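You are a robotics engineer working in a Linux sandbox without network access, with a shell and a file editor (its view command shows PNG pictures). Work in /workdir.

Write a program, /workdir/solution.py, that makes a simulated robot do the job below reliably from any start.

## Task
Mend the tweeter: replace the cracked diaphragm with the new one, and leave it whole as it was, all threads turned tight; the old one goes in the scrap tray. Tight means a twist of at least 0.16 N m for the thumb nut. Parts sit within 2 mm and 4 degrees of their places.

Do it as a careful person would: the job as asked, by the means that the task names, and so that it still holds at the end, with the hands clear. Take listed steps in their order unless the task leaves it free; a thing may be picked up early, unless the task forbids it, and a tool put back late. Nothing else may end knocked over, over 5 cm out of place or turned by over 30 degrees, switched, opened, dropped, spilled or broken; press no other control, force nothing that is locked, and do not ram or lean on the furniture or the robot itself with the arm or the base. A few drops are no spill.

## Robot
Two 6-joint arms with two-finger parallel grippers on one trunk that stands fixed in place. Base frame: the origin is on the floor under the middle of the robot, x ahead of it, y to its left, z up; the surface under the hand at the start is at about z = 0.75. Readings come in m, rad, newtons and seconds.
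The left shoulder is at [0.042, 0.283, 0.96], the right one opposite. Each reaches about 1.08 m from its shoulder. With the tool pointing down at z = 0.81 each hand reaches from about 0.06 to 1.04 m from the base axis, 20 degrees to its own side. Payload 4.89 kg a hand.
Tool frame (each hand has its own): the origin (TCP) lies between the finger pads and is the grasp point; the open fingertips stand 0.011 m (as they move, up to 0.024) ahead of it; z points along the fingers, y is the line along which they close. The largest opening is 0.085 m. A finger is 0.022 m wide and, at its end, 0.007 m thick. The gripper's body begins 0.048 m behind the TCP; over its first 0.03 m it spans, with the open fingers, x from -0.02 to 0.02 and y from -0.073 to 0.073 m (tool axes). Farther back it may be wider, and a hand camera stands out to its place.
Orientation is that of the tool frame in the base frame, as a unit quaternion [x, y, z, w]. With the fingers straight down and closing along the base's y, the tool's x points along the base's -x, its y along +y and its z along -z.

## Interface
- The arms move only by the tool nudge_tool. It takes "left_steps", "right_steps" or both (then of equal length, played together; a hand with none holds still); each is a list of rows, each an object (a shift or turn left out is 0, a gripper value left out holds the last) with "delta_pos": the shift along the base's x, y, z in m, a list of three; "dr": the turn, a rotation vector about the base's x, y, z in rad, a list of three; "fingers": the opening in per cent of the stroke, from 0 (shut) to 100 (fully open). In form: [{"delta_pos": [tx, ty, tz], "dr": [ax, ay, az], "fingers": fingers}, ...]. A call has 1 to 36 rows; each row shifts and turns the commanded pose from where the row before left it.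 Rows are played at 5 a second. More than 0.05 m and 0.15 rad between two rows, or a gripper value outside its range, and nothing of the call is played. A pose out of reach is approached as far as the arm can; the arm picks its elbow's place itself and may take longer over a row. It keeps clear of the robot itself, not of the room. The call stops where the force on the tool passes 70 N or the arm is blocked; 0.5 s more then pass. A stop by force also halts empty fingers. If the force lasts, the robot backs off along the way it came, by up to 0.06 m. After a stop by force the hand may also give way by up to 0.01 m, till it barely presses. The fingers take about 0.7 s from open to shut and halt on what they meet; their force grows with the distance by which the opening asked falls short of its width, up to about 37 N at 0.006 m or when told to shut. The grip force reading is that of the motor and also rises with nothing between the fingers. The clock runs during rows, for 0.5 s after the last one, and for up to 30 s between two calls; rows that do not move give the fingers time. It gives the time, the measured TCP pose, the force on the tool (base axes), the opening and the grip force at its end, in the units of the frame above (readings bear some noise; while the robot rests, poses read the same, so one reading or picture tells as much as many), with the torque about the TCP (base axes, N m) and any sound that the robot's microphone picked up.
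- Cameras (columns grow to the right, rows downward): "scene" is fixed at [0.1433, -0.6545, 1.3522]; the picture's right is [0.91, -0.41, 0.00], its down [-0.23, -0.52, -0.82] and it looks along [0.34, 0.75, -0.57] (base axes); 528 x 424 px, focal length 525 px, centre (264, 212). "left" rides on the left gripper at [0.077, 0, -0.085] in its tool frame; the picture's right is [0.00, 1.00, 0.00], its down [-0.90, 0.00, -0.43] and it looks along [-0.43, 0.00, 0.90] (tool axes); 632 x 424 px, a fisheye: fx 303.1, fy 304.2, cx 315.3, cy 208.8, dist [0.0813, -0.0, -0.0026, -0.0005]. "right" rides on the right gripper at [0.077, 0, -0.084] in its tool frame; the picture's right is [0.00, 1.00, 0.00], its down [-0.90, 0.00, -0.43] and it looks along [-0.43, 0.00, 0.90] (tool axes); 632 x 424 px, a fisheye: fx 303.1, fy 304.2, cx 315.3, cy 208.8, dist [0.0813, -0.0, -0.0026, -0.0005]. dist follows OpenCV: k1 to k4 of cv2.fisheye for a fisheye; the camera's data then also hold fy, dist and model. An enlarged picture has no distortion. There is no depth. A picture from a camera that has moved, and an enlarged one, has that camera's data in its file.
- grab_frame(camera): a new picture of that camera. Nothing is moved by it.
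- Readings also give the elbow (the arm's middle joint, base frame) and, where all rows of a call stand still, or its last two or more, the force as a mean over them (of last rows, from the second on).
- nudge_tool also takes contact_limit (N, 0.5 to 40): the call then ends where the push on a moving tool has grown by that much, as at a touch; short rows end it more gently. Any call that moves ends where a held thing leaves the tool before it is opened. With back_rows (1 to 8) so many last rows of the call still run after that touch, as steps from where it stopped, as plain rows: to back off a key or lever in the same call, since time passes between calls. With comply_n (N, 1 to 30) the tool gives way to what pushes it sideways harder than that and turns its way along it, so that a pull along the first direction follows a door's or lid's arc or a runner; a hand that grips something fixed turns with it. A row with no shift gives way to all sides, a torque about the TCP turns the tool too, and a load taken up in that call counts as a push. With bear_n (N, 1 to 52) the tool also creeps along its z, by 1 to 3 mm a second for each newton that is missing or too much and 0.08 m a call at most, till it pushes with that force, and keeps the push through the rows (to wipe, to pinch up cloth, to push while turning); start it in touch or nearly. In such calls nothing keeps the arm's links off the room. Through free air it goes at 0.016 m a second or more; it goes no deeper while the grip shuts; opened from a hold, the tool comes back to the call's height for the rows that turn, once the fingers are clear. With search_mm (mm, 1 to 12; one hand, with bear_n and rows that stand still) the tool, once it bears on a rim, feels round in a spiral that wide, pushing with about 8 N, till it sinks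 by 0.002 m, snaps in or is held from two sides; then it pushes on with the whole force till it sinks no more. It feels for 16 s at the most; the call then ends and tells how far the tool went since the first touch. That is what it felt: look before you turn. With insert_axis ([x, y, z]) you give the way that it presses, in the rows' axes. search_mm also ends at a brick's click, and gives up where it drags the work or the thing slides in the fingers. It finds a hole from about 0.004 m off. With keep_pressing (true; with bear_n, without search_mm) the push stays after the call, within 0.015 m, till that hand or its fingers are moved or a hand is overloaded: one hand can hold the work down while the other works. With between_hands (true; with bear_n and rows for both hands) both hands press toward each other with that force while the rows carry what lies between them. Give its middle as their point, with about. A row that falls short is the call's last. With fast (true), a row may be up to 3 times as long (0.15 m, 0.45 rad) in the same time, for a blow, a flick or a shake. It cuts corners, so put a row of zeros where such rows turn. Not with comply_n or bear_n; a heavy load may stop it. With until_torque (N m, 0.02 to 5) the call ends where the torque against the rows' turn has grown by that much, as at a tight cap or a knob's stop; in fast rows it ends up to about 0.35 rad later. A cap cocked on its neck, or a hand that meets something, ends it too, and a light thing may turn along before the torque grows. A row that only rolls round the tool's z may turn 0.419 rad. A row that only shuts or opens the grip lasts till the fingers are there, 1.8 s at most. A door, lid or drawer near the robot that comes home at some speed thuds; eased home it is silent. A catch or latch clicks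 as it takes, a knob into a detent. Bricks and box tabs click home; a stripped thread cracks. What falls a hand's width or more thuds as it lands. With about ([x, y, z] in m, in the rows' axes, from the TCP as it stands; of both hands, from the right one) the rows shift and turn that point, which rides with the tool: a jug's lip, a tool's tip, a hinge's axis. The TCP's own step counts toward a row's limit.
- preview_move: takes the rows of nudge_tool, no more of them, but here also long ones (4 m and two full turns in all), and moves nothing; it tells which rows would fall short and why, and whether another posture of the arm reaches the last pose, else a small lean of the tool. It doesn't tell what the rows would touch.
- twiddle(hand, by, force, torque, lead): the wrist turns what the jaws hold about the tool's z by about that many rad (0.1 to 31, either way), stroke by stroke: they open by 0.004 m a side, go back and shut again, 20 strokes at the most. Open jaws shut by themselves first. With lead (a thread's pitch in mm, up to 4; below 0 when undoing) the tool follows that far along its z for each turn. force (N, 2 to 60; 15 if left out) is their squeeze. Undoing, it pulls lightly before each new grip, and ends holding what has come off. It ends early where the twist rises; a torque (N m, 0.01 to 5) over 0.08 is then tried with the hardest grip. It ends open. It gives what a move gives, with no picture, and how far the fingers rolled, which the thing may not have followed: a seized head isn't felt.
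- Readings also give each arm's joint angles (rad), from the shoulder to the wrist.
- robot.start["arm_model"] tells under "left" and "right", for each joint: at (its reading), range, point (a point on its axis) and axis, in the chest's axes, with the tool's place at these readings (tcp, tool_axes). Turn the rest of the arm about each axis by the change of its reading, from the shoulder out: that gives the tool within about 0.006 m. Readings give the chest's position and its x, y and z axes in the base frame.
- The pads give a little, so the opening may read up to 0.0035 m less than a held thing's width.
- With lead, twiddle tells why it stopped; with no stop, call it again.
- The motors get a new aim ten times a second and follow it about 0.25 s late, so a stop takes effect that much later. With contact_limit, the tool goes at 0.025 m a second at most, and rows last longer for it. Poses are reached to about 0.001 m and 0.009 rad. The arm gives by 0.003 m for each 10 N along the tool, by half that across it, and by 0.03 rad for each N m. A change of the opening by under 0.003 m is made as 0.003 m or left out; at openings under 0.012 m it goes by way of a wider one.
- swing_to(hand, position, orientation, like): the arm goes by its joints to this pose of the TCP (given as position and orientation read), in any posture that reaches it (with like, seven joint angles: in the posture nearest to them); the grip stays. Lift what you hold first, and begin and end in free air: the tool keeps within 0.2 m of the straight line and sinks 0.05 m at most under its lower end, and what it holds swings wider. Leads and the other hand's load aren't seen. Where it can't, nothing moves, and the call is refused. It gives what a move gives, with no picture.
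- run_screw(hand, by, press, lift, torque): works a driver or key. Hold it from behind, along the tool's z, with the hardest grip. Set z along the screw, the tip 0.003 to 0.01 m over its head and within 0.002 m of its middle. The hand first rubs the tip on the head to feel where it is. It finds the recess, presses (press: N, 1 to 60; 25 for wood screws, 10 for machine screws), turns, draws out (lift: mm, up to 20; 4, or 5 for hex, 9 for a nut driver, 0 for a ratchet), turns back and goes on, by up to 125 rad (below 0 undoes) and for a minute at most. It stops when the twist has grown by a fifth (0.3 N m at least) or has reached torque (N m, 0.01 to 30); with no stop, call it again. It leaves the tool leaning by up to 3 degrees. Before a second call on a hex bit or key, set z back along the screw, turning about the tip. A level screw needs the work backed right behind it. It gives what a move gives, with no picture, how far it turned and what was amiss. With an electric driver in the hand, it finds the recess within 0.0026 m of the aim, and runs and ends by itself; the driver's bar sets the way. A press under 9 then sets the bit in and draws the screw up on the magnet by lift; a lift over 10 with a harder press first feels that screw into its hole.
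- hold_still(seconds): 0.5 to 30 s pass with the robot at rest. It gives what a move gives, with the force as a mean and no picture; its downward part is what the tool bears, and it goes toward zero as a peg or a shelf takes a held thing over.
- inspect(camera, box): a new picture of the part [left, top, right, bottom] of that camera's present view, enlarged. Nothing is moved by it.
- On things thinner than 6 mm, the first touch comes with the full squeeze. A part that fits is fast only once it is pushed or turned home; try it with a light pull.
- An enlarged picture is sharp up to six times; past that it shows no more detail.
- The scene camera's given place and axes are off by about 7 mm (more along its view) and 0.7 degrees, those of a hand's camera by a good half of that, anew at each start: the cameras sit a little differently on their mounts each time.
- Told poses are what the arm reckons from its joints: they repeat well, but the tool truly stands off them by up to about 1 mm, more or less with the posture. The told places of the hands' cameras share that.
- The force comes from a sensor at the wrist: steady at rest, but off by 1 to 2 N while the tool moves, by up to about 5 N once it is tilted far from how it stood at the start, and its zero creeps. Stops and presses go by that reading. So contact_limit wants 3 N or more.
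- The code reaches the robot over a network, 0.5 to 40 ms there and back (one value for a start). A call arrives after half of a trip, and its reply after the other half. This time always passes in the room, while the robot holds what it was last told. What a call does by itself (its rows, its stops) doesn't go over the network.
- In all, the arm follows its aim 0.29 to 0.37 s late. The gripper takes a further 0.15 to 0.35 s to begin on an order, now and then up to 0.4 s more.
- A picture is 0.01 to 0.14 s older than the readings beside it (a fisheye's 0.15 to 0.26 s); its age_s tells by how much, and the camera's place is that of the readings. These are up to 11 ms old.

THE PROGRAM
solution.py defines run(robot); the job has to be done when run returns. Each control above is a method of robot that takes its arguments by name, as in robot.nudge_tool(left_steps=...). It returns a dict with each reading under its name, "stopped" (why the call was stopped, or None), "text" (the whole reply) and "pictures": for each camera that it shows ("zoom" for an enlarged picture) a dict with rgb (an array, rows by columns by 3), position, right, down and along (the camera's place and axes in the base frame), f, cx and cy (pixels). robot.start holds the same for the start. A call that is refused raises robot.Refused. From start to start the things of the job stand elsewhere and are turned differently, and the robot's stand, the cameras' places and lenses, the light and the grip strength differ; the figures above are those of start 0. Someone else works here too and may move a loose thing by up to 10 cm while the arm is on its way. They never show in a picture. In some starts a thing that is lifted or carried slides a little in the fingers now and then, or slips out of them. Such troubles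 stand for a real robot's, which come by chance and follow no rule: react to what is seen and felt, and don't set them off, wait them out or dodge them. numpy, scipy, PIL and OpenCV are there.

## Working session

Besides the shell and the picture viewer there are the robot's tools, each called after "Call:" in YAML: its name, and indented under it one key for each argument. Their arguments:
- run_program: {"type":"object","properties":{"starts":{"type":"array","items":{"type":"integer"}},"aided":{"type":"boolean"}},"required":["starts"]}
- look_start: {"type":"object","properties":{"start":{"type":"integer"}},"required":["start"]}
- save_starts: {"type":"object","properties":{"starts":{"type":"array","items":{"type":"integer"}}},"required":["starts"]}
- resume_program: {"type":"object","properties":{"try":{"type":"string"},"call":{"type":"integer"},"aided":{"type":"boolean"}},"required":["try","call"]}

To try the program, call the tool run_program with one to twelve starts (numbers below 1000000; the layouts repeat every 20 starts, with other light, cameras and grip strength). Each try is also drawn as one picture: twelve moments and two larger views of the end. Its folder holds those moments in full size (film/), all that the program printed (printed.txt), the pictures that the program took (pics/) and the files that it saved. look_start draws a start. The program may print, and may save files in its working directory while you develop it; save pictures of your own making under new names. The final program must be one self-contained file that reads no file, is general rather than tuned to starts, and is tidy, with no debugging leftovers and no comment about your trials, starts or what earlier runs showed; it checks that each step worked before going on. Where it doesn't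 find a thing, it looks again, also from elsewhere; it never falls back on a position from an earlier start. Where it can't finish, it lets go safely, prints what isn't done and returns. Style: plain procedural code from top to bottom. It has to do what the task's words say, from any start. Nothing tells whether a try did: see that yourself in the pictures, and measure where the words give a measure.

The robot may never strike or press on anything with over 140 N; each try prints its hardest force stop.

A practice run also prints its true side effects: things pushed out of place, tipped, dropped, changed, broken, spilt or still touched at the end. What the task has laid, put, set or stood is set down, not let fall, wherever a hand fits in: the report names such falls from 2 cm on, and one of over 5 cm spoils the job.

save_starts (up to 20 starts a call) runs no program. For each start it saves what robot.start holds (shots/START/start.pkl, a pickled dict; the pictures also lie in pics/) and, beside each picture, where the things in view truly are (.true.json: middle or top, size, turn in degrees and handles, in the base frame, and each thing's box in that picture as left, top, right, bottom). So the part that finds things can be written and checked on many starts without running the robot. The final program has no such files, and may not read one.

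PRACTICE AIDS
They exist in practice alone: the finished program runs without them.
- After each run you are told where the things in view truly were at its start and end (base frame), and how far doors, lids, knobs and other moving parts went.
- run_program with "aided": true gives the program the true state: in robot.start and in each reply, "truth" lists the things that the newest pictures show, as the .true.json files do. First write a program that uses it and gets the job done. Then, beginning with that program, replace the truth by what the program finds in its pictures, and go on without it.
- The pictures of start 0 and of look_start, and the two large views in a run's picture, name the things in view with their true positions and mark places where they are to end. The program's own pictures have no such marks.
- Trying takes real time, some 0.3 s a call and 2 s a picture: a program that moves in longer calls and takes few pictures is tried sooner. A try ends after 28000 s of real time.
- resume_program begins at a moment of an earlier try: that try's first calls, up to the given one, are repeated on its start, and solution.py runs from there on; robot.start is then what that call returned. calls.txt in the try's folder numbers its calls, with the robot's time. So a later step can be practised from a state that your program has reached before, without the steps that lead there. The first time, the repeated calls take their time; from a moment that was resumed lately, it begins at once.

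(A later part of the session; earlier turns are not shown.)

```bash
cd /workdir; sed -n 720,1100p dev/s.py
```

```text
def reach_for(job, part, grasp=None):
    """Look at the part once more and bring the open fingers down round it."""
    if not fallen(part.pose):
        part.pose = look_from_above(job, part.kind, part.pose, 0.012)
    point, yaw, job.lean = grasp or plan_grasp(job, part)
    release(job, part)
    travel(job, point, HOVER, yaw, job.lean, rest=0)
    threaded = part.kind == "nut" and on_stud(job, part.pose)
    if threaded:
        roll(job, -WRIST - wrist(job))
    if feel_to(job, point[2], 0.005, 5):
        job.snags += finger_places(part, yaw)
        raise Trouble("the fingers met something on the way down")
    align(job, point, 0.0004 if on_tweeter(job, part.pose) else 0.0007)
    return threaded


def held_by_thread(job):
    """Try a light pull on the gripped nut, and go back if it holds."""
    height = tcp(job)[2]
    holds = shift(job, 0.008 * UP, step=0.001, contact_limit=5)
    if holds:
        shift(job, (height - tcp(job)[2]) * UP)
    return holds


def unscrew(job, nut):
    """Undo the nut stroke by stroke; it ends in the fingers, just over its stud."""
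    for _ in range(10):
        squeeze(job, nut)
        roll(job, WRIST - wrist(job))
        nut.pose[2] += 2 * WRIST * LEAD
        if nut.pose[2] > job.floor + THREAD_START - 0.0007 and not held_by_thread(job):
            return
        release(job, nut)
        roll(job, -WRIST - wrist(job))
        shift(job, (nut.pose[2] + nut.grasp - tcp(job)[2]) * UP)
    raise Trouble("it does not come off its stud")


def fetch(job, part, grasp=None):
    """Take hold of the part and lift it clear of the tweeter."""
    if reach_for(job, part, grasp):
        unscrew(job, part)
        job.grip = part.grasp * UP
    else:
        squeeze(job, part)
        job.grip = attitude(job).inv().apply(part.pose[:3] - tcp(job))
    job.held, job.twist = part, part.pose[5] - heading(job)
    height = tcp(job)[2]
    if on_tweeter(job, part.pose) and feel_to(job, job.floor + CLEAR + part.grasp, 0.005, 12):
        feel_to(job, height, 0.002, 15)
        release(job, part)
        raise Trouble("it is stuck")


def carry(job, point, yaw=0.0):
    travel(job, point, CLEAR + job.grip[2], yaw, job.lean, rest=0)


def hold_over(job, target, level=True):
    """Look at the held part and hold it over the target; gives the TCP's goal."""
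    shift(job, np.zeros(3), rest=1)
    pose = in_hand(job)
    turn = np.r_[-pose[3:5], 0]
    if not level or np.linalg.norm(turn) < 0.035 or leaning(Rotation.from_rotvec(turn) * attitude(job)) > 0.3:
        turn = np.zeros(3)
    if job.held.kind == "cover":
        turn[2] = wrapped(target[5] - pose[5], 2 * np.pi / 3)
    offset = Rotation.from_rotvec(turn).apply(tcp(job) - pose[:3])
    shift(job, np.r_[target[:2], pose[2]] + offset - tcp(job), turn)
    return target[:3] + offset


def set_down(job, spot):
    """Lower the held part until it stands on the spot, and let go."""
    part = job.held
    target = np.r_[spot, job.tweeter[3:]]
    carry(job, target, target[5] if part.kind == "cover" else 0.0)
    shift(job, (spot[2] + 0.05 + job.grip[2] - tcp(job)[2]) * UP)
    goal = hold_over(job, target)
    if feel_to(job, goal[2] + 0.008, 0.005, 4) or not feel_to(job, goal[2] - 0.006, 0.001, 3):
        raise Trouble("it did not land where it should")
    part.pose = target
    release(job, part)
    rise(job)


def feel_down(job, spot, yaw, lean):
    """Set the held part down by touch alone, however it hangs in the fingers."""
    part = job.held
    travel(job, spot - upright(yaw, lean).apply(job.grip), CLEAR + part.grasp, yaw, lean, rest=0)
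    if not feel_to(job, spot[2] + part.grasp + 0.02, 0.005, 4) and not feel_to(job, spot[2] + 0.01, 0.001, 3):
        raise Trouble("the mat was not felt")
    part.pose = np.r_[spot, 0, 0, 0]
    release(job, part)
    travel(job, spot, HOVER, yaw, rest=0)


def stand_up(job, nut):
    """Tip a fallen nut upright, by quarter turns, at the mat's empty end where the hand has room to lean."""
    away = (job.tweeter[:2] - job.tray[:2]) / apart(job.tweeter, job.tray)
    yaw = np.arctan2(away[1], away[0])
    spot = free_spot(job, nut, job.tweeter[:2] + 0.2 * away)
    for _ in range(6):
        turn = wrapped(yaw - bearing(nut.pose)) if axis(nut.pose)[2] > -0.5 else 0.0
        if apart(nut.pose, spot) < 0.03 and abs(turn) < 0.4:
            point = nut.pose[:3] + 0.007 * UP + upright(yaw - turn, -0.35).apply([0.004, 0, -FINGER_REACH])
            fetch(job, nut, (point, yaw - turn, -0.35))
            feel_down(job, spot, yaw, 1.15)
        else:
            fetch(job, nut)
            feel_down(job, spot, np.clip(wrapped(heading(job) + turn), -2.2, 2.2), job.lean)
        search(job, nut)
        if not fallen(nut.pose):
            return
    raise Trouble("it does not stand up")


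def insert(job, target):
    """Lower the held part into its place, tapping round about until it sinks, and let go."""
    part = job.held
    carry(job, target, target[5] - job.twist if part.kind == "cover" else job.tweeter[5])
    goal = hold_over(job, target)
    if feel_to(job, goal[2] + part.miss + 0.007, 0.004, 4):
        raise Trouble("it met something on the way down")
    for offsets in ([MIDDLE], [MIDDLE], 0.0009 * spokes(4), 0.0017 * spokes(6)):
        # Between the studs the hand has no room to lean; there the seat levels the part.
        goal = hold_over(job, target, level=part.kind in ("nut", "cover"))
        for offset in offsets:
            align(job, goal + offset)
            if not feel_to(job, goal[2] - 0.006, 0.001, 4):
                raise Trouble("it did not land where it should")
            if tcp(job)[2] < goal[2] + part.slack:
                part.pose = target
                return release(job, part)
            if part.kind == "nut":
                job.grip[2] = tcp(job)[2] - job.floor - STUD_TOP
            shift(job, 0.004 * UP, step=0.003)
    raise Trouble("it does not go into its place")


def grip_anew(job, nut):
    """Open, wind the wrist back, follow the nut down and shut again."""
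    release(job, nut)
    roll(job, WRIST - wrist(job))
    shift(job, (nut.pose[2] + nut.grasp - tcp(job)[2]) * UP)
    squeeze(job, nut)


def turn_down(job, nut, step):
    """One stroke of the wrist; tells whether a rising twist ended it."""
    start = wrist(job)
    stopped = roll(job, -WRIST - start, step, until_torque=0.1)
    nut.pose[2] -= (start - wrist(job)) * LEAD
    return stopped


def run_down(job, nut):
    """Turn a nut that sits on the start of its thread until it meets the cover."""
    move(job, nut.pose[:3] + nut.grasp * UP, upright(heading(job)))
    roll(job, WRIST - wrist(job))
    align(job, nut.pose)
    squeeze(job, nut)
    shift(job, -0.001 * UP)
    turn_down(job, nut, 0.41)
    if not held_by_thread(job):
        job.held, job.grip = nut, nut.grasp * UP
        raise Trouble("it did not catch the thread")
    for _ in range(10):
        grip_anew(job, nut)
        near = nut.pose[2] < job.floor + nut.seat + 0.0023
        if turn_down(job, nut, 0.16 if near else 0.41):
            if near:
                return
            raise Trouble("it jams on its thread")
    raise Trouble("it does not run down")


def tighten(job, nut):
    """Turn on in small steps, with the hardest grip, until the wrist at rest reads it tight."""
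    release(job, nut)
    roll(job, max(0.0, -wrist(job)))
    slack = job.now["left_wrist_torque"][2]
    squeeze(job, nut)
    set_fingers(job, 0)
    for _ in range(40):
        roll(job, -0.04)
        if job.now["left_wrist_torque"][2] - slack > TIGHT:
            release(job, nut)
            return rise(job)
    raise Trouble("it does not get tight")


def check_seated(job, part):
    """See that the part sits in its place, at its height and level."""
    target = seat(job, part)
    for _, pose in look_from_both_sides(job, part.kind, target, 0.005)[:1]:
        level = part.kind == "pad" or np.linalg.norm(pose[3:5]) < 0.085
        if level and apart(pose, target) < 0.0035 and abs(pose[2] - target[2]) < 0.0025:
            return
    raise Trouble("it is not seen sitting in its place")


# ---------------------------------------------------------------- the job

def get_ready(job, spare):
    for hand in ("left", "right"):
        shift(job, max(0.0, job.floor + SURVEY - tcp(job, hand)[2]) * UP, hand=hand)
    move(job, np.array([0.42, -0.48, job.floor + SURVEY]), DOWN, hand="right")
    find_tweeter(job)
    feel_height(job)
    calibrate(job)
    for part in job.parts:
        part.pose = None if part is spare else seat(job, part)
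    find_mat(job)
    find_tray(job)
    search(job, spare)


def lay_out(job, part, aim):
    spot = free_spot(job, part, aim)
    fetch(job, part)
    set_down(job, spot)


def take_off(job, part):
    """Lay the part on the mat; the nuts go to the tray's side, to leave room for the others."""
    if fallen(part.pose):
        stand_up(job, part)
    if on_tweeter(job, part.pose):
        lay_out(job, part, (job.tweeter[:3] + job.tray) / 2 if part.kind == "nut" else job.tweeter)


def bring_within_reach(job, part):
    """A part that only a leaning hand can take is first moved to where an upright one can."""
    _, _, lean = plan_grasp(job, part)
    if lean:
        lay_out(job, part, part.pose)


def scrap(job, part):
    """Lay the part in the tray. If it has fallen in, try once to lay it down anew."""
    if part.dropped or not in_tray(job, part.pose):
        part.dropped = False
        fetch(job, part)
        carry(job, job.tray)
        find_tray(job)
        set_down(job, job.tray)
    part.pose = look_from_above(job, part.kind, part.pose, 0.025)
    find_tray(job)
    if not in_tray(job, part.pose):
        raise Trouble("it is not seen lying in the tray")


def put_on(job, part):
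    if not on_tweeter(job, part.pose):
        bring_within_reach(job, part)
        job.tweeter = look_from_above(job, "magnet", job.tweeter, 0.02)
    fetch(job, part)
    insert(job, seat(job, part))
    check_seated(job, part)


def screw_on(job, nut):
    if fallen(nut.pose):
        stand_up(job, nut)
    stud = np.r_[seat(job, nut)[:2], job.floor, 0, 0, 0]
    if not on_tweeter(job, nut.pose):
        bring_within_reach(job, nut)
        stud = look_from_above(job, "stud", stud, 0.004)
    fetch(job, nut)
    insert(job, stud + THREAD_START * Z)
    run_down(job, nut)
    tighten(job, nut)
    nut.pose[2] = job.floor + nut.seat
    check_seated(job, nut)


def go_over(job, nut):
    reach_for(job, nut)
    tighten(job, nut)


def withdraw(job):
    """Bring the hand up and clear, and set down what it holds."""
    if not job.held:
        set_fingers(job, job.now["left_finger_gap"] + 0.008)
    if tcp(job)[2] < job.floor + HOVER:
        feel_to(job, job.floor + HOVER, 0.005, 15)
    if job.held:
        feel_down(job, free_spot(job, job.held, job.held.pose), 0.0, max(0.0, job.lean))


def persist(job, what, step, part):
    """Do a step; after any trouble clear the hand, find the part again and start over."""
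    for attempt in range(TRIES):
        try:
            if attempt:
                withdraw(job)
            if attempt and step is not get_ready:
                search(job, part)
            return step(job, part)
        except (Trouble, job.robot.Refused) as why:
            print(f"{what}: {why}")
    raise Trouble(f"could not {what}")


def let_go(job):
    """Leave the work with nothing in the hand and the hand clear."""
    for _ in range(3):
        try:
            return withdraw(job)
        except (Trouble, job.robot.Refused) as why:
            print(f"let go: {why}")
    part, job.held = job.held, None
    if part:
        feel_to(job, job.floor + part.grasp - 0.005, 0.003, 4)
        release(job, part)
    rise(job)


def run(robot):
    nuts = [SimpleNamespace(kind="nut", at=at, pose=None, dropped=False, **SIZES["nut"]) for at in STUDS]
    cover, pad, ring, cracked, spare = others = [
        SimpleNamespace(kind=kind, at=MIDDLE, pose=None, dropped=False, **SIZES[kind])
        for kind in ("cover", "pad", "ring", "cracked diaphragm", "new diaphragm")]
    job = SimpleNamespace(robot=robot, now=robot.start, mount=np.zeros(6), floor=0.76,
                          parts=nuts + others, held=None, lean=0.0, snags=[])

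    steps = [("find the things", get_ready, spare)]
    steps += [(f"undo nut {n}", take_off, nut) for n, nut in enumerate(nuts, 1)]
    steps += [(f"take off the {part.kind}", take_off, part) for part in (cover, pad, ring)]
    steps += [("scrap the cracked diaphragm", scrap, cracked)]
    steps += [(f"fit the {part.kind}", put_on, part) for part in (spare, ring, pad, cover)]
    steps += [(f"screw on nut {n}", screw_on, nut) for n, nut in enumerate(nuts, 1)]
    steps += [(f"make sure that nut {n} is tight", go_over, nut) for n, nut in enumerate(nuts, 1)]
    steps += [("make sure that the cracked diaphragm is in the tray", scrap, cracked)]
    try:
        while steps:
            persist(job, *steps[0])
            steps.pop(0)
    except Trouble as why:
        let_go(job)
        print(f"Stopped: {why}. Not done: " + "; ".join(what for what, _, _ in steps))
        return
    rise(job, SURVEY)
    print("The tweeter is mended.")
```

```bash
cd /workdir; grep -n "TROUBLE\|^==\|^   see\|^FORCED\|^SEARCH" runs/027_start77/log.txt | head -60; cat dev/dbg.py | head -150; cat dev/mkd.sh; cat dev/x6.py
```

```text
1:== get_ready ['new diaphragm'] t 0.0
10:   see nut pic 2 0.07s  | q=0.99 [0.4761 0.0861 0.8333] [0. 0. 0.] col=[35.81  0.87] err=[-2.9  6.1 -2.7] yaw=0.0 tilt=0 | q=0.94 [0.4198 0.0542 0.8347] [0. 0. 0.] col=[37.93  0.83] err=[-4.2  6.2 -1.3] yaw=0.0 tilt=0 | q=0.90 [0.4192 0.118  0.8362] [0. 0. 0.] col=[37.27  0.86] err=[-4.8  6.   0.2] yaw=0.0 tilt=0
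38:   see new diaphragm pic 9 0.13s  | q=0.68 [ 0.4862 -0.0482  0.7593] [0. 0. 0.] col=[20.67  0.69 39.11  0.17] err=[-0.8 -0.2 -0.7] yaw=0.0 tilt=0
44:   see new diaphragm pic 10 0.09s  | q=0.99 [ 0.4874 -0.0477  0.7591] [-0.7 -1.8  0. ] col=[18.17  0.88 40.75  0.2 ] err=[ 0.4  0.3 -0.9] yaw=0.0 tilt=0
45:SEARCH new diaphragm [ 0.045 -0.128  0.     0.     0.     0.   ] [([0.045, -0.128, 0.009], 0)] pic 11
46:== take_off ['nut'] t 50.1
54:   see nut pic 13 0.03s  | q=0.84 [0.4789 0.0802 0.8353] [ 0.  0. -0.] col=[36.34  0.86] err=[-0.1  0.2 -0.7] yaw=0.0 tilt=0
99:   see held nut pic 14 0.07s  | q=0.87 [ 0.4213 -0.033   0.8096] [-0.  -0.1 -0. ] col=[35.95  0.87] err=[ 0.3  1.  -0.4] yaw=-68.0 tilt=0
105:== take_off ['nut'] t 148.3
113:   see nut pic 16 0.04s  | q=0.93 [0.4236 0.1122 0.8353] [ 0.  0. -0.] col=[36.61  0.84] err=[ 0.6  0.2 -0.7] yaw=0.0 tilt=0
160:   see held nut pic 17 0.05s  | q=0.88 [ 0.3811 -0.0675  0.8095] [0.  0.1 0. ] col=[36.07  0.87] err=[ 0.1  0.5 -0.5] yaw=-68.0 tilt=0
166:== take_off ['nut'] t 248.1
174:   see nut pic 19 0.06s  | q=0.98 [0.4237 0.0484 0.8353] [ 0.  0. -0.] col=[37.33  0.86] err=[-0.3  0.4 -0.7] yaw=0.0 tilt=0
216:FORCED nut take_off/fetch row 2 of 4 tcp [-0.0189 -0.0317  0.1446]
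218:TROUBLE in take_off/fetch it slipped out of the fingers
225:   see nut pic 20 0.22s  | q=0.88 [ 0.4218 -0.0344  0.7593] [0. 0. 0.] col=[38.83  0.79] err=[-0.2  0.6 -0.7] yaw=-68.0 tilt=0 | q=0.84 [ 0.3794 -0.068   0.7593] [0. 0. 0.] col=[43.01  0.71] err=[-0.6 -0.  -0.7] yaw=-68.0 tilt=0 | q=0.44 [0.2693 0.3555 0.7593] [0. 0. 0.] col=[39.95  0.32] err=[-154.7  307.5  -82.7] yaw=70.0 tilt=0
231:   see nut pic 21 0.11s  | q=0.97 [0.4237 0.0485 0.8413] [0. 0. 0.] col=[36.72  0.87] err=[-0.3  0.5 -0.7] yaw=70.0 tilt=0
232:SEARCH nut [-0.018 -0.032  0.082  0.     0.     0.   ] [([-0.02, -0.115, 0.011], 0), ([-0.062, -0.148, 0.011], 0), ([-0.018, -0.032, 0.093], 0)] pic 22
233:== take_off ['nut'] t 348.4
241:   see nut pic 24 0.04s  | q=1.00 [0.4237 0.0484 0.8413] [0. 0. 0.] col=[36.63  0.85] err=[-0.3  0.4 -0.7] yaw=70.0 tilt=0
305:TROUBLE in take_off/fetch/unscrew/squeeze the fingers did not close on it
312:   see nut pic 25 0.24s  | q=0.84 [ 0.3795 -0.0678  0.7593] [0. 0. 0.] col=[42.72  0.71] err=[-0.5  0.2 -0.7] yaw=-68.0 tilt=0 | q=0.80 [ 0.4222 -0.0343  0.7593] [0. 0. 0.] col=[38.61  0.78] err=[ 0.2  0.7 -0.7] yaw=-68.0 tilt=0 | q=0.47 [0.7565 0.     0.7593] [0. 0. 0.] col=[37.79  0.66] err=[334.5  35.   -0.7] yaw=-68.0 tilt=0
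318:   see nut pic 26 0.04s  | q=0.87 [0.4246 0.0486 0.8396] [ 0.  0. -0.] col=[37.24  0.85] err=[ 0.6  0.6 -2.4] yaw=70.0 tilt=0
319:   see nut pic 26 0.03s  | q=0.86 [0.4246 0.0486 0.8396] [ 0.  0. -0.] col=[37.23  0.85] err=[ 0.6  0.6 -2.4] yaw=70.0 tilt=0
320:SEARCH nut [-0.018 -0.032  0.08   0.     0.    -0.   ] [([-0.02, -0.115, 0.011], 0), ([-0.062, -0.148, 0.011], 0), ([-0.018, -0.032, 0.093], 0)] pic 27
321:== take_off ['nut'] t 483.9
329:   see nut pic 29 0.07s  | q=0.91 [0.4246 0.0484 0.8396] [ 0.  0. -0.] col=[36.94  0.85] err=[ 0.6  0.4 -2.4] yaw=70.0 tilt=0
398:TROUBLE in take_off/fetch/unscrew/squeeze the fingers did not close on it
405:   see nut pic 30 0.23s  | q=0.90 [ 0.3795 -0.0678  0.7593] [0. 0. 0.] col=[42.88  0.7 ] err=[-0.5  0.2 -0.7] yaw=-68.0 tilt=0 | q=0.79 [ 0.4218 -0.0343  0.7593] [0. 0. 0.] col=[39.01  0.78] err=[-0.2  0.7 -0.7] yaw=-68.0 tilt=0 | q=0.48 [ 0.7616 -0.0027  0.7593] [0. 0. 0.] col=[38.46  0.64] err=[339.6  32.3  -0.7] yaw=-68.0 tilt=0
411:   see nut pic 31 0.03s  | q=0.98 [0.4248 0.0483 0.841 ] [ 0.  0. -0.] col=[37.03  0.85] err=[-0.2  0.3 -1. ] yaw=65.0 tilt=0
412:   see nut pic 31 0.02s  | q=0.98 [0.4247 0.0483 0.841 ] [ 0.  0. -0.] col=[36.98  0.85] err=[-0.3  0.3 -1. ] yaw=65.0 tilt=0
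413:SEARCH nut [-0.017 -0.032  0.082  0.     0.    -0.   ] [([-0.02, -0.115, 0.011], 0), ([-0.062, -0.148, 0.011], 0), ([-0.017, -0.032, 0.093], 0)] pic 32
414:== take_off ['nut'] t 624.4
422:   see nut pic 34 0.08s  | q=1.00 [0.4247 0.0483 0.841 ] [ 0.  0. -0.] col=[36.75  0.86] err=[-0.3  0.3 -1. ] yaw=65.0 tilt=0
438:   see held nut pic 35 0.07s  | q=0.84 [ 0.3755 -0.0093  0.8093] [-0.   0.9 -0. ] col=[35.75  0.87] err=[ 0.5  0.7 -0.7] yaw=247.0 tilt=1
444:== take_off ['cover'] t 661.5
452:   see cover pic 37 0.09s  | q=0.67 [0.4434 0.0796 0.7973] [0.  0.  1.5] col=[42.02  0.1 ] err=[ 0.4  0.6 -0.7] yaw=1.0 tilt=0
464:   see cover pic 38 0.10s  | q=0.76 [0.4399 0.2305 0.8099] [-0.   0.3 -0.2] col=[41.92  0.14] err=[-0.1  0.5  0.9] yaw=0.0 tilt=0
465:   see cover pic 38 0.10s  | q=0.64 [0.4384 0.2305 0.8098] [-0.   2.1 -0.2] col=[41.72  0.14] err=[-1.6  0.5  0.8] yaw=0.0 tilt=0
466:   see cover pic 38 0.11s  | q=0.76 [0.4399 0.2306 0.8099] [-0.   0.3 -0.1] col=[41.77  0.14] err=[-0.1  0.6  0.9] yaw=0.0 tilt=0
467:   see cover pic 38 0.13s  | q=0.59 [0.4377 0.2305 0.8095] [-0.   3.  -0.2] col=[37.07  0.12] err=[-2.3  0.5  0.5] yaw=0.0 tilt=0
468:   see cover pic 38 0.15s  | q=0.52 [0.4354 0.2305 0.8081] [-0.   6.  -1.5] col=[33.55  0.17] err=[-4.6  0.5 -0.9] yaw=0.0 tilt=0
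469:   see cover pic 38 0.16s  | q=0.76 [0.4399 0.2305 0.8099] [-0.   0.3 -0.1] col=[41.98  0.15] err=[-0.1  0.5  0.9] yaw=0.0 tilt=0
470:   see cover pic 38 0.21s  | q=0.50 [0.4462 0.2363 0.799 ] [ 0.  -4.3 49.3] col=[39.12  0.16] err=[  6.2   6.3 -10. ] yaw=0.0 tilt=0
471:   see cover pic 38 0.18s  | q=0.49 [0.4344 0.2306 0.8052] [-0.1  7.6  2.6] col=[39.22  0.14] err=[-5.6  0.6 -3.8] yaw=0.0 tilt=0
472:   see cover pic 38 0.15s  | q=0.46 [0.4449 0.233  0.8042] [ 0.  -4.5 -3.8] col=[43.35  0.16] err=[ 4.9  3.  -4.8] yaw=0.0 tilt=0
476:FORCED cover take_off/set_down row 7 of 9 tcp [-0.0024  0.1494  0.0713]
478:TROUBLE in take_off/set_down it slipped out of the fingers
484:   see cover pic 39 0.59s  | q=0.76 [0.4399 0.2296 0.7593] [ 0.   0.  -0.6] col=[29.11  0.14] err=[-1.1 -0.4 -0.7] yaw=0.0 tilt=0
490:   see cover pic 40 0.09s  | q=0.89 [0.4401 0.2302 0.7599] [-0.   0.7 -0.2] col=[33.35  0.13] err=[-0.9  0.2 -0.1] yaw=0.0 tilt=0
491:SEARCH cover [-0.002  0.15   0.     0.     0.    -0.003] [([-0.001, 0.15, 0.025], 0)] pic 41
492:== take_off ['cover'] t 706.4
493:== take_off ['pad'] t 706.4
501:   see seated pad pic 43 0.08s  | q=0.79 [0.4434 0.0795 0.8173] [ 0.  0. -0.] col=[46.34  0.3 ] err=[ 0.4  0.5 -0.7] yaw=1.0 tilt=0
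512:   see pad pic 44 0.05s  | q=0.92 [0.3752 0.3081 0.8093] [0. 0. 0.] col=[45.87  0.39] err=[ 0.2  0.1 -0.7] yaw=1.0 tilt=0
518:== take_off ['ring'] t 735.8
526:   see ring pic 46 0.09s  | q=0.82 [0.4431 0.0805 0.8073] [ 0.  0. -0.] col=[4.55 0.79] err=[ 0.1  0.5 -0.7] yaw=1.0 tilt=0
540:   see ring pic 47 0.12s  | q=0.90 [0.5065 0.3408 0.8093] [-0.  -0.5 -0. ] col=[3.74 0.85] err=[ 0.5  0.8 -0.7] yaw=1.0 tilt=0
546:== scrap ['cracked diaphragm'] t 770.4
549:   see cracked diaphragm pic 48 0.03s  | q=0.97 [0.4431 0.081  0.7973] [ 0.  0. -0.] col=[18.65  0.91 27.82  0.78] err=[ 0.1  0.  -0.7] yaw=1.0 tilt=0


# ======== debugging wrapper ========
import pickle as _pickle, time as _time, functools as _ft
np.set_printoptions(precision=4, suppress=True, linewidth=200)
_D = SimpleNamespace(n=0, truth=None, job=None, stack=[], log=open('log.txt', 'w'))
_NAME = {'seated pad': 'damping pad', 'nut': 'thumb nut', 'held nut': 'thumb nut', 'cover': 'tweeter cover', 'pad': 'damping pad', 'ring': 'spacer ring', 'magnet': 'tweeter magnet', 'stud': 'tweeter magnet'}
def _log(*a): print(*a, file=_D.log, flush=True)
class _Proxy:
    def __init__(s, r): s.r = r; s.start = r.start; s.Refused = r.Refused
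    def __getattr__(s, name):
        f = getattr(s.r, name)
        def g(**kw):
            out = f(**kw)
            if out.get('truth'): _D.truth = out['truth']
            if name in ('inspect', 'grab_frame'):
                p = list(out['pictures'].values())[0]
                _D.n += 1; p['n'] = _D.n
                q = {k: v for k, v in p.items() if k != 'rgb'}
                j = _D.job
                q.update(truth=out.get('truth'), now={k: v for k, v in j.now.items() if k.startswith(('left', 't')) and k not in ('text', 'truth')}, mount=j.mount, floor=j.floor, held=j.held and j.held.kind, stack=list(_D.stack), png=cv2.imencode('.jpg', p['rgb'][:, :, ::-1], [cv2.IMWRITE_JPEG_QUALITY, 97, cv2.IMWRITE_JPEG_SAMPLING_FACTOR, cv2.IMWRITE_JPEG_SAMPLING_FACTOR_444])[1])
                _pickle.dump(q, open(f'p{_D.n:03d}.pkl', 'wb'))
                _log(f'   pic {_D.n} {name}')
            elif name == 'preview_move': _log('   preview', kw['left_steps'][0]['delta_pos'][:2] + np.array(_D.job.now['left_position'][:2]), out['text'][:90])
            else:
                rows = kw.get('left_steps') or kw.get('right_steps') or []
                d = np.sum([x.get('delta_pos', [0, 0, 0]) for x in rows] or [[0, 0, 0]], 0); w = np.sum([x.get('dr', [0, 0, 0]) for x in rows] or [[0, 0, 0]], 0)
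                fg = [round(x['fingers'] * 0.85, 1) for x in rows if 'fingers' in x]
                ex = [l[:160] for l in out['text'].split('\n') if not l.startswith(('t:', 'left_', 'right_', 'chest', 'left joints', 'right joints')) and l != out['stopped']]
                _log(f"  {'/'.join(_D.stack[-2:]):22s} t={out['t']:.1f} d={(d * 1e3).round(1)} w={w.round(3)} {fg or ''} {[v for k, v in kw.items() if 'steps' not in k] or ''} -> p={np.array(out['left_position'])} q6={out['left_joint angles'][6]} F={out['left_contact_force']} Tz={out['left_wrist_torque'][2]} gap={out['left_finger_gap']} g={out['left_gripper_force']}", ('STOP ' + out['stopped'][:140]) if out['stopped'] else '', ex or '')
            return out
        return g
def _wrap(name, show=False):
    f = globals()[name]
    @_ft.wraps(f)
    def g(job, *a, **k):
        _D.job = job; _D.stack.append(name)
        if show: _log('==', name, [x.kind for x in a], 't', job.now['t'])
        try: return f(job, *a, **k)
        except Trouble as e:
            if not hasattr(e, 'logged'): _log('TROUBLE in', '/'.join(_D.stack), e); e.logged = 1
            raise
        finally: _D.stack.pop()
    globals()[name] = g
for _n in ('get_ready', 'take_off', 'scrap', 'put_on', 'screw_on', 'go_over'):
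    _wrap(_n, True)
for _n in 'find_tweeter feel_height calibrate find_mat look_from_above look_from_both_sides search find_tray free_spot in_hand reach_for unscrew held_by_thread fetch carry hold_over set_down insert run_down grip_anew turn_down tighten check_seated withdraw align squeeze release let_go likely_places feel_down stand_up'.split():
    if _n in globals(): _wrap(_n)
_sightings = sightings
def sightings(pictures, mount, kind, guess, span, free=()):
    picture = pictures[0]
    t0 = _time.process_time()
    out = _sightings(pictures, mount, kind, guess, span, free)
    _pickle.dump(dict(n=picture.get('n'), ns=[p.get('n') for p in pictures], mount=mount, kind=kind, guess=guess, span=span, free=free, out=out, stack=list(_D.stack)), open('sight.pkl', 'ab'))
    ts = [t for t in _D.truth or [] if t['name'] == _NAME.get(kind, kind) and 'centre' in t]
    s = ''
    for q, pose in out[:3]:
        s += f' | q={q:.2f} {pose[:3]} {np.degrees(pose[3:]).round(1)} col={np.round(colours(picture, mount, kind, pose), 2).ravel()}'
        if ts:
            t = min(ts, key=lambda t: np.linalg.norm(np.array(t['centre']) - pose[:3]))
            s += f" err={((pose[:3] - [*t['centre'][:2], t['foot_top_z'][0]]) * 1e3).round(1)} yaw={t['yaw'] + 90} tilt={t['tilt']}"
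    if not out: s = ' NONE truth ' + str([(t['centre'], t['tilt']) for t in ts])
    if 'calibrate' not in _D.stack or not out: _log(f'   see {kind} pic {picture.get("n")} {_time.process_time() - t0:.2f}s', s)
    return out
_run = run
def run(robot):
    _run(_Proxy(robot))
    print('t', _D.job.now['t'], 'floor', round(_D.job.floor, 4), 'mount', _D.job.mount)
#!/bin/bash
cat /workdir/dev/s.py /workdir/dev/dbg.py "$@" > /workdir/solution.py

# ---- practice only: let parts fall at random moments, and see how the program recovers
_play = play
_S = SimpleNamespace(rng=None, drops={}, P=0.008, LIFT=0.3, at=None)
_fetch = fetch
def fetch(job, part, grasp=None):
    _S.at = part.pose[2] + part.grasp + _S.rng.uniform(0.025, 0.06) if _S.rng.random() < _S.LIFT else None
    return _fetch(job, part, grasp)

def play(job, rows, hand="left", **limits):
    part = job.held
    steps = np.array([r.get('delta_pos', [0, 0, 0]) for r in rows], float)
    k = None
    if part and _S.drops.get(id(part), 0) < 2:
        zs = tcp(job)[2] + np.cumsum(steps[:, 2])
        if _S.at and zs.max() > _S.at: k, _S.at = int(np.argmax(zs > _S.at)), None; k = max(0, k - 1)
        elif np.linalg.norm(steps.sum(0)) > 0.02 and _S.rng.random() < _S.P * min(len(rows), 4): k = _S.rng.integers(len(rows))
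    if k is not None:
        _S.drops[id(part)] = _S.drops.get(id(part), 0) + 1
        head = [dict(r) for r in rows[:k + 3]]
        head[k]['fingers'] = (part.width + 0.004) / 0.00085
        job.held = None
        stopped = _play(job, head, hand, **limits)
        job.robot.hold_still(seconds=0.5)
        job.held = part
        _log('FORCED', part.kind, '/'.join(_D.stack), 'row', k, 'of', len(rows), 'tcp', tcp(job) - job.tweeter[:3])
        print('FORCED', _D.stack[-1])
        _play(job, [{'fingers': (part.width - 0.004) / 0.00085}])
        if stopped or not rows[k + 3:]: return stopped
        rows = rows[k + 3:]
    return _play(job, rows, hand, **limits)

_search = search
def search(job, part):
    try: _search(job, part)
    finally:
        ts = [t for t in _D.truth if t['name'] == _NAME.get(part.kind, part.kind)]
        _log('SEARCH', part.kind, None if part.pose is None else (part.pose - np.r_[job.tweeter[:3], 0, 0, 0]).round(3), [(np.round(np.array(t['centre']) - job.tweeter[:3], 3).tolist(), t['tilt']) for t in ts], 'pic', _D.n)

_run6 = run
def run(robot):
    _S.rng = np.random.default_rng(int(robot.start['pictures']['scene']['rgb'].sum()) % 100000)
    _run6(robot)
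```

```bash
cd /workdir; sed -n 241,306p runs/027_start77/log.txt | cut -c1-260; sed -n 422,440p runs/027_start77/log.txt | cut -c1-260
```

```text
   see nut pic 24 0.04s  | q=1.00 [0.4237 0.0484 0.8413] [0. 0. 0.] col=[36.63  0.85] err=[-0.3  0.4 -0.7] yaw=70.0 tilt=0
   preview [0.4207 0.0484] every row is in reach
  reach_for/release      t=355.0 d=[0. 0. 0.] w=[0 0 0] [33.0]  -> p=[0.4235 0.049  0.9197] q6=0.531 F=[0.1, -0.2, 0.9] Tz=0.02 gap=0.0328 g=0.1  
  fetch/reach_for        t=355.8 d=[ 0.2 -0.6 -0.4] w=[0.002 0.002 0.004]   -> p=[0.4235 0.0481 0.9183] q6=0.541 F=[0.2, 0.0, 0.8] Tz=0.02 gap=0.0328 g=0.0  
  fetch/reach_for        t=358.3 d=[0. 0. 0.] w=[ 0.     0.    -3.391]   -> p=[0.4238 0.048  0.9188] q6=-2.848 F=[-0.2, -0.1, 0.2] Tz=0.02 gap=0.0328 g=0.0  
  fetch/reach_for        t=360.8 d=[  0.   0. -41.] w=[0. 0. 0.]  [5] -> p=[0.424  0.0485 0.8781] q6=-2.847 F=[0.0, -0.6, 0.7] Tz=0.01 gap=0.0328 g=0.1  
  unscrew/squeeze        t=362.3 d=[0. 0. 0.] w=[0 0 0] [18.0]  -> p=[0.4239 0.0483 0.8782] q6=-2.847 F=[0.0, -0.8, 1.1] Tz=0.01 gap=0.0228 g=21.9  
  fetch/unscrew          t=365.7 d=[0. 0. 0.] w=[0.    0.    5.697]   -> p=[0.4236 0.0483 0.8783] q6=2.85 F=[0.1, -0.3, 0.1] Tz=0.04 gap=0.022 g=18.5  
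  unscrew/held_by_thread t=367.2 d=[0. 0. 8.] w=[0. 0. 0.]  [5] -> p=[0.4237 0.0483 0.8783] q6=2.85 F=[0.0, 0.1, 0.1] Tz=0.03 gap=0.0212 g=16.4 STOP stopped in row 4 (left hand): the force on the tool changed by as much as was asked; the commanded pose now lie
  unscrew/held_by_thread t=368.0 d=[0. 0. 0.] w=[0. 0. 0.]   -> p=[0.4237 0.0483 0.8783] q6=2.85 F=[0.4, 0.0, 0.0] Tz=0.03 gap=0.0212 g=16.0  
  unscrew/release        t=369.3 d=[0. 0. 0.] w=[0 0 0] [33.0]  -> p=[0.4237 0.0483 0.8783] q6=2.85 F=[0.1, 0.0, 0.0] Tz=0.02 gap=0.0328 g=0.0  
  fetch/unscrew          t=372.8 d=[0. 0. 0.] w=[ 0.   0.  -5.7]   -> p=[0.4236 0.0482 0.8785] q6=-2.859 F=[0.2, 0.4, 0.1] Tz=0.01 gap=0.0328 g=0.0  
  fetch/unscrew          t=373.7 d=[0.  0.  0.2] w=[0. 0. 0.]   -> p=[0.4237 0.0481 0.8785] q6=-2.857 F=[0.1, 0.3, 0.1] Tz=0.03 gap=0.0328 g=0.0  
  unscrew/squeeze        t=374.9 d=[0. 0. 0.] w=[0 0 0] [18.0]  -> p=[0.4238 0.0484 0.8786] q6=-2.855 F=[0.3, 0.4, 0.2] Tz=0.02 gap=0.0224 g=21.5  
  fetch/unscrew          t=378.4 d=[0. 0. 0.] w=[0.    0.    5.705]   -> p=[0.4237 0.0483 0.8789] q6=2.85 F=[-0.1, -0.4, 0.1] Tz=0.05 gap=0.022 g=19.9  
  unscrew/held_by_thread t=379.8 d=[0. 0. 8.] w=[0. 0. 0.]  [5] -> p=[0.4236 0.0484 0.879 ] q6=2.85 F=[-0.5, 0.3, -0.1] Tz=0.03 gap=0.0212 g=18.1 STOP stopped in row 4 (left hand): the force on the tool changed by as much as was asked; the commanded pose now l
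  unscrew/held_by_thread t=380.7 d=[ 0.   0.  -0.1] w=[0. 0. 0.]   -> p=[0.4236 0.0484 0.879 ] q6=2.85 F=[-0.1, 0.0, -0.2] Tz=0.04 gap=0.0212 g=17.2  
  unscrew/release        t=382.0 d=[0. 0. 0.] w=[0 0 0] [33.0]  -> p=[0.4236 0.0484 0.879 ] q6=2.848 F=[-0.1, 0.0, 0.1] Tz=0.01 gap=0.0328 g=0.1  
  fetch/unscrew          t=385.5 d=[0. 0. 0.] w=[ 0.     0.    -5.698]   -> p=[0.4242 0.0484 0.879 ] q6=-2.848 F=[0.3, 0.4, 0.0] Tz=0.02 gap=0.0328 g=0.1  
  fetch/unscrew          t=386.3 d=[0.  0.  0.6] w=[0. 0. 0.]   -> p=[0.4242 0.0484 0.879 ] q6=-2.847 F=[0.2, 0.2, 0.1] Tz=0.02 gap=0.0328 g=0.0  
  unscrew/squeeze        t=387.6 d=[0. 0. 0.] w=[0 0 0] [18.0]  -> p=[0.4242 0.048  0.8798] q6=-2.845 F=[-0.6, -0.2, 2.5] Tz=0.03 gap=0.0224 g=21.6  
  fetch/unscrew          t=391.1 d=[0. 0. 0.] w=[0.    0.    5.695]   -> p=[0.4235 0.0484 0.8795] q6=2.85 F=[-0.5, -0.2, 0.2] Tz=0.03 gap=0.022 g=20.8  
  unscrew/held_by_thread t=392.4 d=[0. 0. 8.] w=[0. 0. 0.]  [5] -> p=[0.4235 0.0485 0.8797] q6=2.848 F=[-0.3, 0.2, -0.1] Tz=0.02 gap=0.0212 g=17.2 STOP stopped in row 4 (left hand): the force on the tool changed by as much as was asked; the commanded pose now 
  unscrew/held_by_thread t=393.3 d=[ 0.   0.  -0.2] w=[0. 0. 0.]   -> p=[0.4235 0.0485 0.8797] q6=2.848 F=[-0.1, 0.2, -0.4] Tz=0.03 gap=0.0212 g=17.7  
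  unscrew/release        t=394.6 d=[0. 0. 0.] w=[0 0 0] [33.0]  -> p=[0.4234 0.0485 0.8797] q6=2.848 F=[-0.1, 0.2, 0.1] Tz=0.01 gap=0.0328 g=0.1  
  fetch/unscrew          t=398.1 d=[0. 0. 0.] w=[ 0.     0.    -5.698]   -> p=[0.424  0.0484 0.8798] q6=-2.85 F=[-0.1, -0.6, 0.2] Tz=0.01 gap=0.0328 g=0.0  
  fetch/unscrew          t=398.9 d=[0.  0.  0.7] w=[0. 0. 0.]   -> p=[0.424  0.0485 0.8797] q6=-2.848 F=[0.0, -0.5, 0.4] Tz=0.01 gap=0.0328 g=0.0  
  unscrew/squeeze        t=400.2 d=[0. 0. 0.] w=[0 0 0] [18.0]  -> p=[0.424  0.0482 0.8808] q6=-2.848 F=[-0.3, 0.0, 2.9] Tz=0.02 gap=0.0224 g=21.9  
  fetch/unscrew          t=403.7 d=[0. 0. 0.] w=[0.    0.    5.698]   -> p=[0.4238 0.0482 0.8805] q6=2.847 F=[0.4, 0.1, 0.2] Tz=0.04 gap=0.022 g=19.8  
  unscrew/held_by_thread t=405.0 d=[0. 0. 8.] w=[0. 0. 0.]  [5] -> p=[0.4238 0.0483 0.8807] q6=2.845 F=[0.0, 0.0, 0.1] Tz=0.01 gap=0.0212 g=17.9 STOP stopped in row 4 (left hand): the force on the tool changed by as much as was asked; the commanded pose now li
  unscrew/held_by_thread t=405.9 d=[ 0.   0.  -0.2] w=[0. 0. 0.]   -> p=[0.4238 0.0483 0.8807] q6=2.845 F=[-0.2, 0.1, 0.2] Tz=0.01 gap=0.0212 g=18.1  
  unscrew/release        t=407.2 d=[0. 0. 0.] w=[0 0 0] [33.0]  -> p=[0.4236 0.0483 0.8807] q6=2.848 F=[0.4, -0.3, -0.1] Tz=0.01 gap=0.0328 g=0.0  
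  fetch/unscrew          t=410.7 d=[0. 0. 0.] w=[ 0.     0.    -5.698]   -> p=[0.4239 0.048  0.8806] q6=-2.85 F=[-0.1, 0.0, -0.5] Tz=0.02 gap=0.0328 g=0.0  
  fetch/unscrew          t=411.6 d=[0.  0.  0.8] w=[0. 0. 0.]   -> p=[0.4239 0.0481 0.8815] q6=-2.847 F=[0.2, 0.0, -0.4] Tz=0.03 gap=0.0328 g=0.1  
  unscrew/squeeze        t=412.8 d=[0. 0. 0.] w=[0 0 0] [18.0]  -> p=[0.424  0.0484 0.8816] q6=-2.848 F=[0.6, 0.1, -0.3] Tz=0.03 gap=0.0224 g=22.1  
  fetch/unscrew          t=416.9 d=[0. 0. 0.] w=[0.    0.    5.698]   -> p=[0.4238 0.0483 0.8815] q6=2.848 F=[-0.1, -0.6, 0.1] Tz=0.05 gap=0.022 g=18.1  
  unscrew/held_by_thread t=418.4 d=[0. 0. 8.] w=[0. 0. 0.]  [5] -> p=[0.4237 0.0484 0.8818] q6=2.847 F=[-0.6, 0.0, -0.3] Tz=0.02 gap=0.0212 g=17.3 STOP stopped in row 4 (left hand): the force on the tool changed by as much as was asked; the commanded pose now 
  unscrew/held_by_thread t=419.2 d=[ 0.   0.  -0.3] w=[0. 0. 0.]   -> p=[0.4237 0.0483 0.8817] q6=2.847 F=[-0.2, -0.3, -0.1] Tz=0.02 gap=0.0212 g=17.5  
  unscrew/release        t=420.5 d=[0. 0. 0.] w=[0 0 0] [33.0]  -> p=[0.4237 0.0484 0.8818] q6=2.847 F=[-0.1, -0.4, -0.1] Tz=0.02 gap=0.0328 g=0.0  
  fetch/unscrew          t=424.0 d=[0. 0. 0.] w=[ 0.     0.    -5.697]   -> p=[0.424  0.0483 0.8817] q6=-2.85 F=[-0.1, -0.3, -0.6] Tz=0.01 gap=0.0328 g=0.2  
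  fetch/unscrew          t=424.9 d=[0.  0.  0.7] w=[0. 0. 0.]   -> p=[0.424  0.0483 0.8817] q6=-2.85 F=[-0.1, -0.3, -0.4] Tz=0.02 gap=0.0328 g=0.0  
  unscrew/squeeze        t=426.1 d=[0. 0. 0.] w=[0 0 0] [18.0]  -> p=[0.424  0.0483 0.8818] q6=-2.85 F=[0.0, 0.0, -0.4] Tz=0.01 gap=0.0224 g=21.4  
  fetch/unscrew          t=429.6 d=[0. 0. 0.] w=[0.  0.  5.7]   -> p=[0.4237 0.0483 0.8819] q6=2.854 F=[0.4, -0.1, 0.1] Tz=0.03 gap=0.022 g=20.0  
  unscrew/held_by_thread t=430.9 d=[0. 0. 8.] w=[0. 0. 0.]  [5] -> p=[0.4237 0.048  0.8821] q6=2.852 F=[0.2, 0.3, -0.2] Tz=0.03 gap=0.0212 g=17.9 STOP stopped in row 4 (left hand): the force on the tool changed by as much as was asked; the commanded pose now l
  unscrew/held_by_thread t=431.8 d=[ 0.   0.  -0.2] w=[0. 0. 0.]   -> p=[0.4237 0.048  0.8821] q6=2.852 F=[0.3, 0.1, -0.2] Tz=0.04 gap=0.0212 g=18.1  
  unscrew/release        t=433.3 d=[0. 0. 0.] w=[0 0 0] [33.0]  -> p=[0.4237 0.048  0.8821] q6=2.852 F=[0.2, 0.1, -0.2] Tz=0.02 gap=0.0328 g=0.1  
  fetch/unscrew          t=436.7 d=[0. 0. 0.] w=[ 0.     0.    -5.702]   -> p=[0.4246 0.0481 0.8813] q6=-2.852 F=[0.1, -0.4, 0.0] Tz=0.03 gap=0.0328 g=0.0  
  fetch/unscrew          t=437.6 d=[0. 0. 2.] w=[0. 0. 0.]   -> p=[0.4243 0.0482 0.8835] q6=-2.85 F=[0.2, 0.2, -0.3] Tz=0.01 gap=0.0328 g=0.0  
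  unscrew/squeeze        t=439.1 d=[0. 0. 0.] w=[0 0 0] [18.0]  -> p=[0.4243 0.0481 0.8836] q6=-2.848 F=[0.2, 0.1, -0.2] Tz=0.01 gap=0.0224 g=22.1  
  fetch/unscrew          t=442.6 d=[0. 0. 0.] w=[0.    0.    5.698]   -> p=[0.4238 0.0482 0.8837] q6=2.847 F=[0.2, 0.0, 0.1] Tz=0.03 gap=0.022 g=19.9  
  unscrew/held_by_thread t=443.9 d=[0. 0. 8.] w=[0. 0. 0.]  [5] -> p=[0.4238 0.0482 0.884 ] q6=2.847 F=[-0.2, 0.3, 0.0] Tz=0.02 gap=0.0212 g=17.7 STOP stopped in row 4 (left hand): the force on the tool changed by as much as was asked; the commanded pose now l
  unscrew/held_by_thread t=444.7 d=[ 0.   0.  -0.3] w=[0. 0. 0.]   -> p=[0.4238 0.0482 0.884 ] q6=2.847 F=[0.1, 0.1, 0.0] Tz=0.02 gap=0.0212 g=18.0  
  unscrew/release        t=446.0 d=[0. 0. 0.] w=[0 0 0] [33.0]  -> p=[0.4238 0.0482 0.884 ] q6=2.847 F=[0.3, -0.1, 0.2] Tz=0.02 gap=0.0328 g=0.0  
  fetch/unscrew          t=449.5 d=[0. 0. 0.] w=[ 0.     0.    -5.697]   -> p=[0.4238 0.0479 0.8839] q6=-2.845 F=[0.0, 0.3, 0.4] Tz=0.03 gap=0.0328 g=0.2  
  fetch/unscrew          t=450.4 d=[0.  0.  0.3] w=[0. 0. 0.]   -> p=[0.4238 0.048  0.884 ] q6=-2.843 F=[0.1, 0.4, 0.0] Tz=0.03 gap=0.0328 g=0.1  
  unscrew/squeeze        t=451.6 d=[0. 0. 0.] w=[0 0 0] [18.0]  -> p=[0.4239 0.0481 0.884 ] q6=-2.843 F=[0.2, 0.1, 0.2] Tz=0.02 gap=0.0224 g=22.2  
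  fetch/unscrew          t=455.8 d=[0. 0. 0.] w=[0.    0.    5.693]   -> p=[0.4238 0.0478 0.8865] q6=2.847 F=[-0.9, 0.6, 5.9] Tz=0.01 gap=0.0172 g=0.1  
  unscrew/held_by_thread t=457.2 d=[0. 0. 8.] w=[0. 0. 0.]  [5] -> p=[0.4235 0.0482 0.8891] q6=2.847 F=[-0.3, -0.5, -0.1] Tz=-0.01 gap=0.0172 g=0.2 STOP stopped in row 6 (left hand): the held thing left the tool; the commanded pose is now the measured one 
  unscrew/held_by_thread t=458.0 d=[ 0.   0.  -2.6] w=[0. 0. 0.]   -> p=[0.4238 0.048  0.8867] q6=2.845 F=[0.4, -0.2, 1.4] Tz=0.01 gap=0.0172 g=0.0  
  unscrew/release        t=459.5 d=[0. 0. 0.] w=[0 0 0] [33.0]  -> p=[0.4238 0.048  0.8866] q6=2.845 F=[0.5, -0.3, -0.4] Tz=0.01 gap=0.0332 g=0.1  
  fetch/unscrew          t=463.0 d=[0. 0. 0.] w=[ 0.     0.    -5.695]   -> p=[0.4238 0.0479 0.8866] q6=-2.855 F=[0.4, 0.1, -0.3] Tz=0.01 gap=0.0332 g=0.0  
  fetch/unscrew          t=463.9 d=[ 0.   0.  -1.5] w=[0. 0. 0.]   -> p=[0.4241 0.0477 0.8848] q6=-2.854 F=[0.4, -0.1, 0.2] Tz=0.02 gap=0.0332 g=0.1  
  unscrew/squeeze        t=469.5 d=[0. 0. 0.] w=[0 0 0] [18.0]  -> p=[0.4241 0.0476 0.8866] q6=-2.854 F=[-0.1, 0.7, 5.0] Tz=0.01 gap=0.018 g=0.0  
  squeeze/release        t=471.2 d=[0. 0. 0.] w=[0 0 0] [33.0]  -> p=[0.4241 0.0476 0.8867] q6=-2.854 F=[0.0, -0.3, 0.0] Tz=0.01 gap=0.0332 g=0.1  
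TROUBLE in take_off/fetch/unscrew/squeeze the fingers did not close on it
  withdraw               t=472.5 d=[0. 0. 0.] w=[0 0 0] [41.2]  -> p=[0.4241 0.0476 0.8867] q6=-2.854 F=[0.2, -0.2, -0.2] Tz=0.01 gap=0.0412 g=0.0  
   see nut pic 34 0.08s  | q=1.00 [0.4247 0.0483 0.841 ] [ 0.  0. -0.] col=[36.75  0.86] err=[-0.3  0.3 -1. ] yaw=65.0 tilt=0
   preview [0.4217 0.0483] every row is in reach
  reach_for/release      t=631.0 d=[0. 0. 0.] w=[0 0 0] [33.0]  -> p=[0.4249 0.0487 0.92  ] q6=0.527 F=[0.4, -0.2, 0.2] Tz=0.02 gap=0.0328 g=0.1  
  fetch/reach_for        t=631.8 d=[-0.2 -0.4 -0.7] w=[ 0.004 -0.002  0.006]   -> p=[0.4248 0.0476 0.9186] q6=0.541 F=[0.5, 0.0, -0.2] Tz=0.02 gap=0.0328 g=0.1  
  fetch/reach_for        t=634.3 d=[0. 0. 0.] w=[ 0.     0.    -3.391]   -> p=[0.4246 0.0474 0.9186] q6=-2.85 F=[0.2, -0.4, 0.3] Tz=0.03 gap=0.0328 g=0.1  
  fetch/reach_for        t=636.8 d=[  0.    0.  -41.1] w=[0. 0. 0.]  [5] -> p=[0.4247 0.0479 0.878 ] q6=-2.848 F=[-0.4, 0.5, 0.2] Tz=0.02 gap=0.0328 g=0.0  
  reach_for/align        t=637.7 d=[0.  0.2 0. ] w=[0. 0. 0.]   -> p=[0.4247 0.0479 0.8782] q6=-2.848 F=[-0.4, 0.2, 0.1] Tz=0.02 gap=0.0328 g=0.1  
  unscrew/squeeze        t=639.6 d=[0. 0. 0.] w=[0 0 0] [18.0]  -> p=[0.4246 0.0481 0.8773] q6=-2.848 F=[0.5, 0.5, 0.1] Tz=0.03 gap=0.0224 g=22.0  
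  fetch/unscrew          t=643.1 d=[0. 0. 0.] w=[0.    0.    5.698]   -> p=[0.4247 0.048  0.8774] q6=2.847 F=[0.0, -0.5, -0.2] Tz=0.02 gap=0.0212 g=17.5  
  unscrew/held_by_thread t=645.3 d=[0. 0. 8.] w=[0. 0. 0.]  [5] -> p=[0.4243 0.0479 0.8854] q6=2.847 F=[0.1, 0.2, -1.2] Tz=0.01 gap=0.0212 g=17.5  
  take_off/fetch         t=646.8 d=[ 0.   0.  18.4] w=[0. 0. 0.]  [12] -> p=[0.4242 0.0479 0.9041] q6=2.847 F=[0.3, -0.1, -0.8] Tz=0.0 gap=0.0212 g=17.9  
  set_down/carry         t=648.8 d=[0. 0. 0.] w=[ 0.     0.    -2.312]   -> p=[0.4238 0.048  0.9044] q6=0.539 F=[0.3, -0.3, -0.4] Tz=0.02 gap=0.0212 g=17.7  
  set_down/carry         t=649.9 d=[-49.7 -57.7  -0.6] w=[-0.006  0.006 -0.002]   -> p=[ 0.3747 -0.01    0.9033] q6=0.682 F=[0.1, 0.1, -0.6] Tz=0.0 gap=0.0212 g=18.0  
  take_off/set_down      t=650.9 d=[  0.    0.  -57.5] w=[0. 0. 0.]   -> p=[ 0.3749 -0.0093  0.8457] q6=0.681 F=[-0.3, -0.3, 0.4] Tz=0.01 gap=0.0212 g=17.7  
  set_down/hold_over     t=652.0 d=[0. 0. 0.] w=[0. 0. 0.]   -> p=[ 0.3749 -0.0093  0.8458] q6=0.681 F=[0.0, -0.4, 0.1] Tz=0.01 gap=0.0212 g=17.6  
   pic 35 inspect
   see held nut pic 35 0.07s  | q=0.84 [ 0.3755 -0.0093  0.8093] [-0.   0.9 -0. ] col=[35.75  0.87] err=[ 0.5  0.7 -0.7] yaw=247.0 tilt=1
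  set_down/hold_over     t=653.0 d=[-1.4 -0.5  0. ] w=[0. 0. 0.]   -> p=[ 0.373  -0.0099  0.8456] q6=0.684 F=[0.4, 0.0, 0.1] Tz=0.01 gap=0.0212 g=17.7  
  take_off/set_down      t=655.5 d=[  0.    0.  -41.8] w=[0. 0. 0.]  [4] -> p=[ 0.3732 -0.0102  0.8043] q6=0.684 F=[0.0, 0.1, -0.5] Tz=0.02 gap=0.0212 g=17.1  
```

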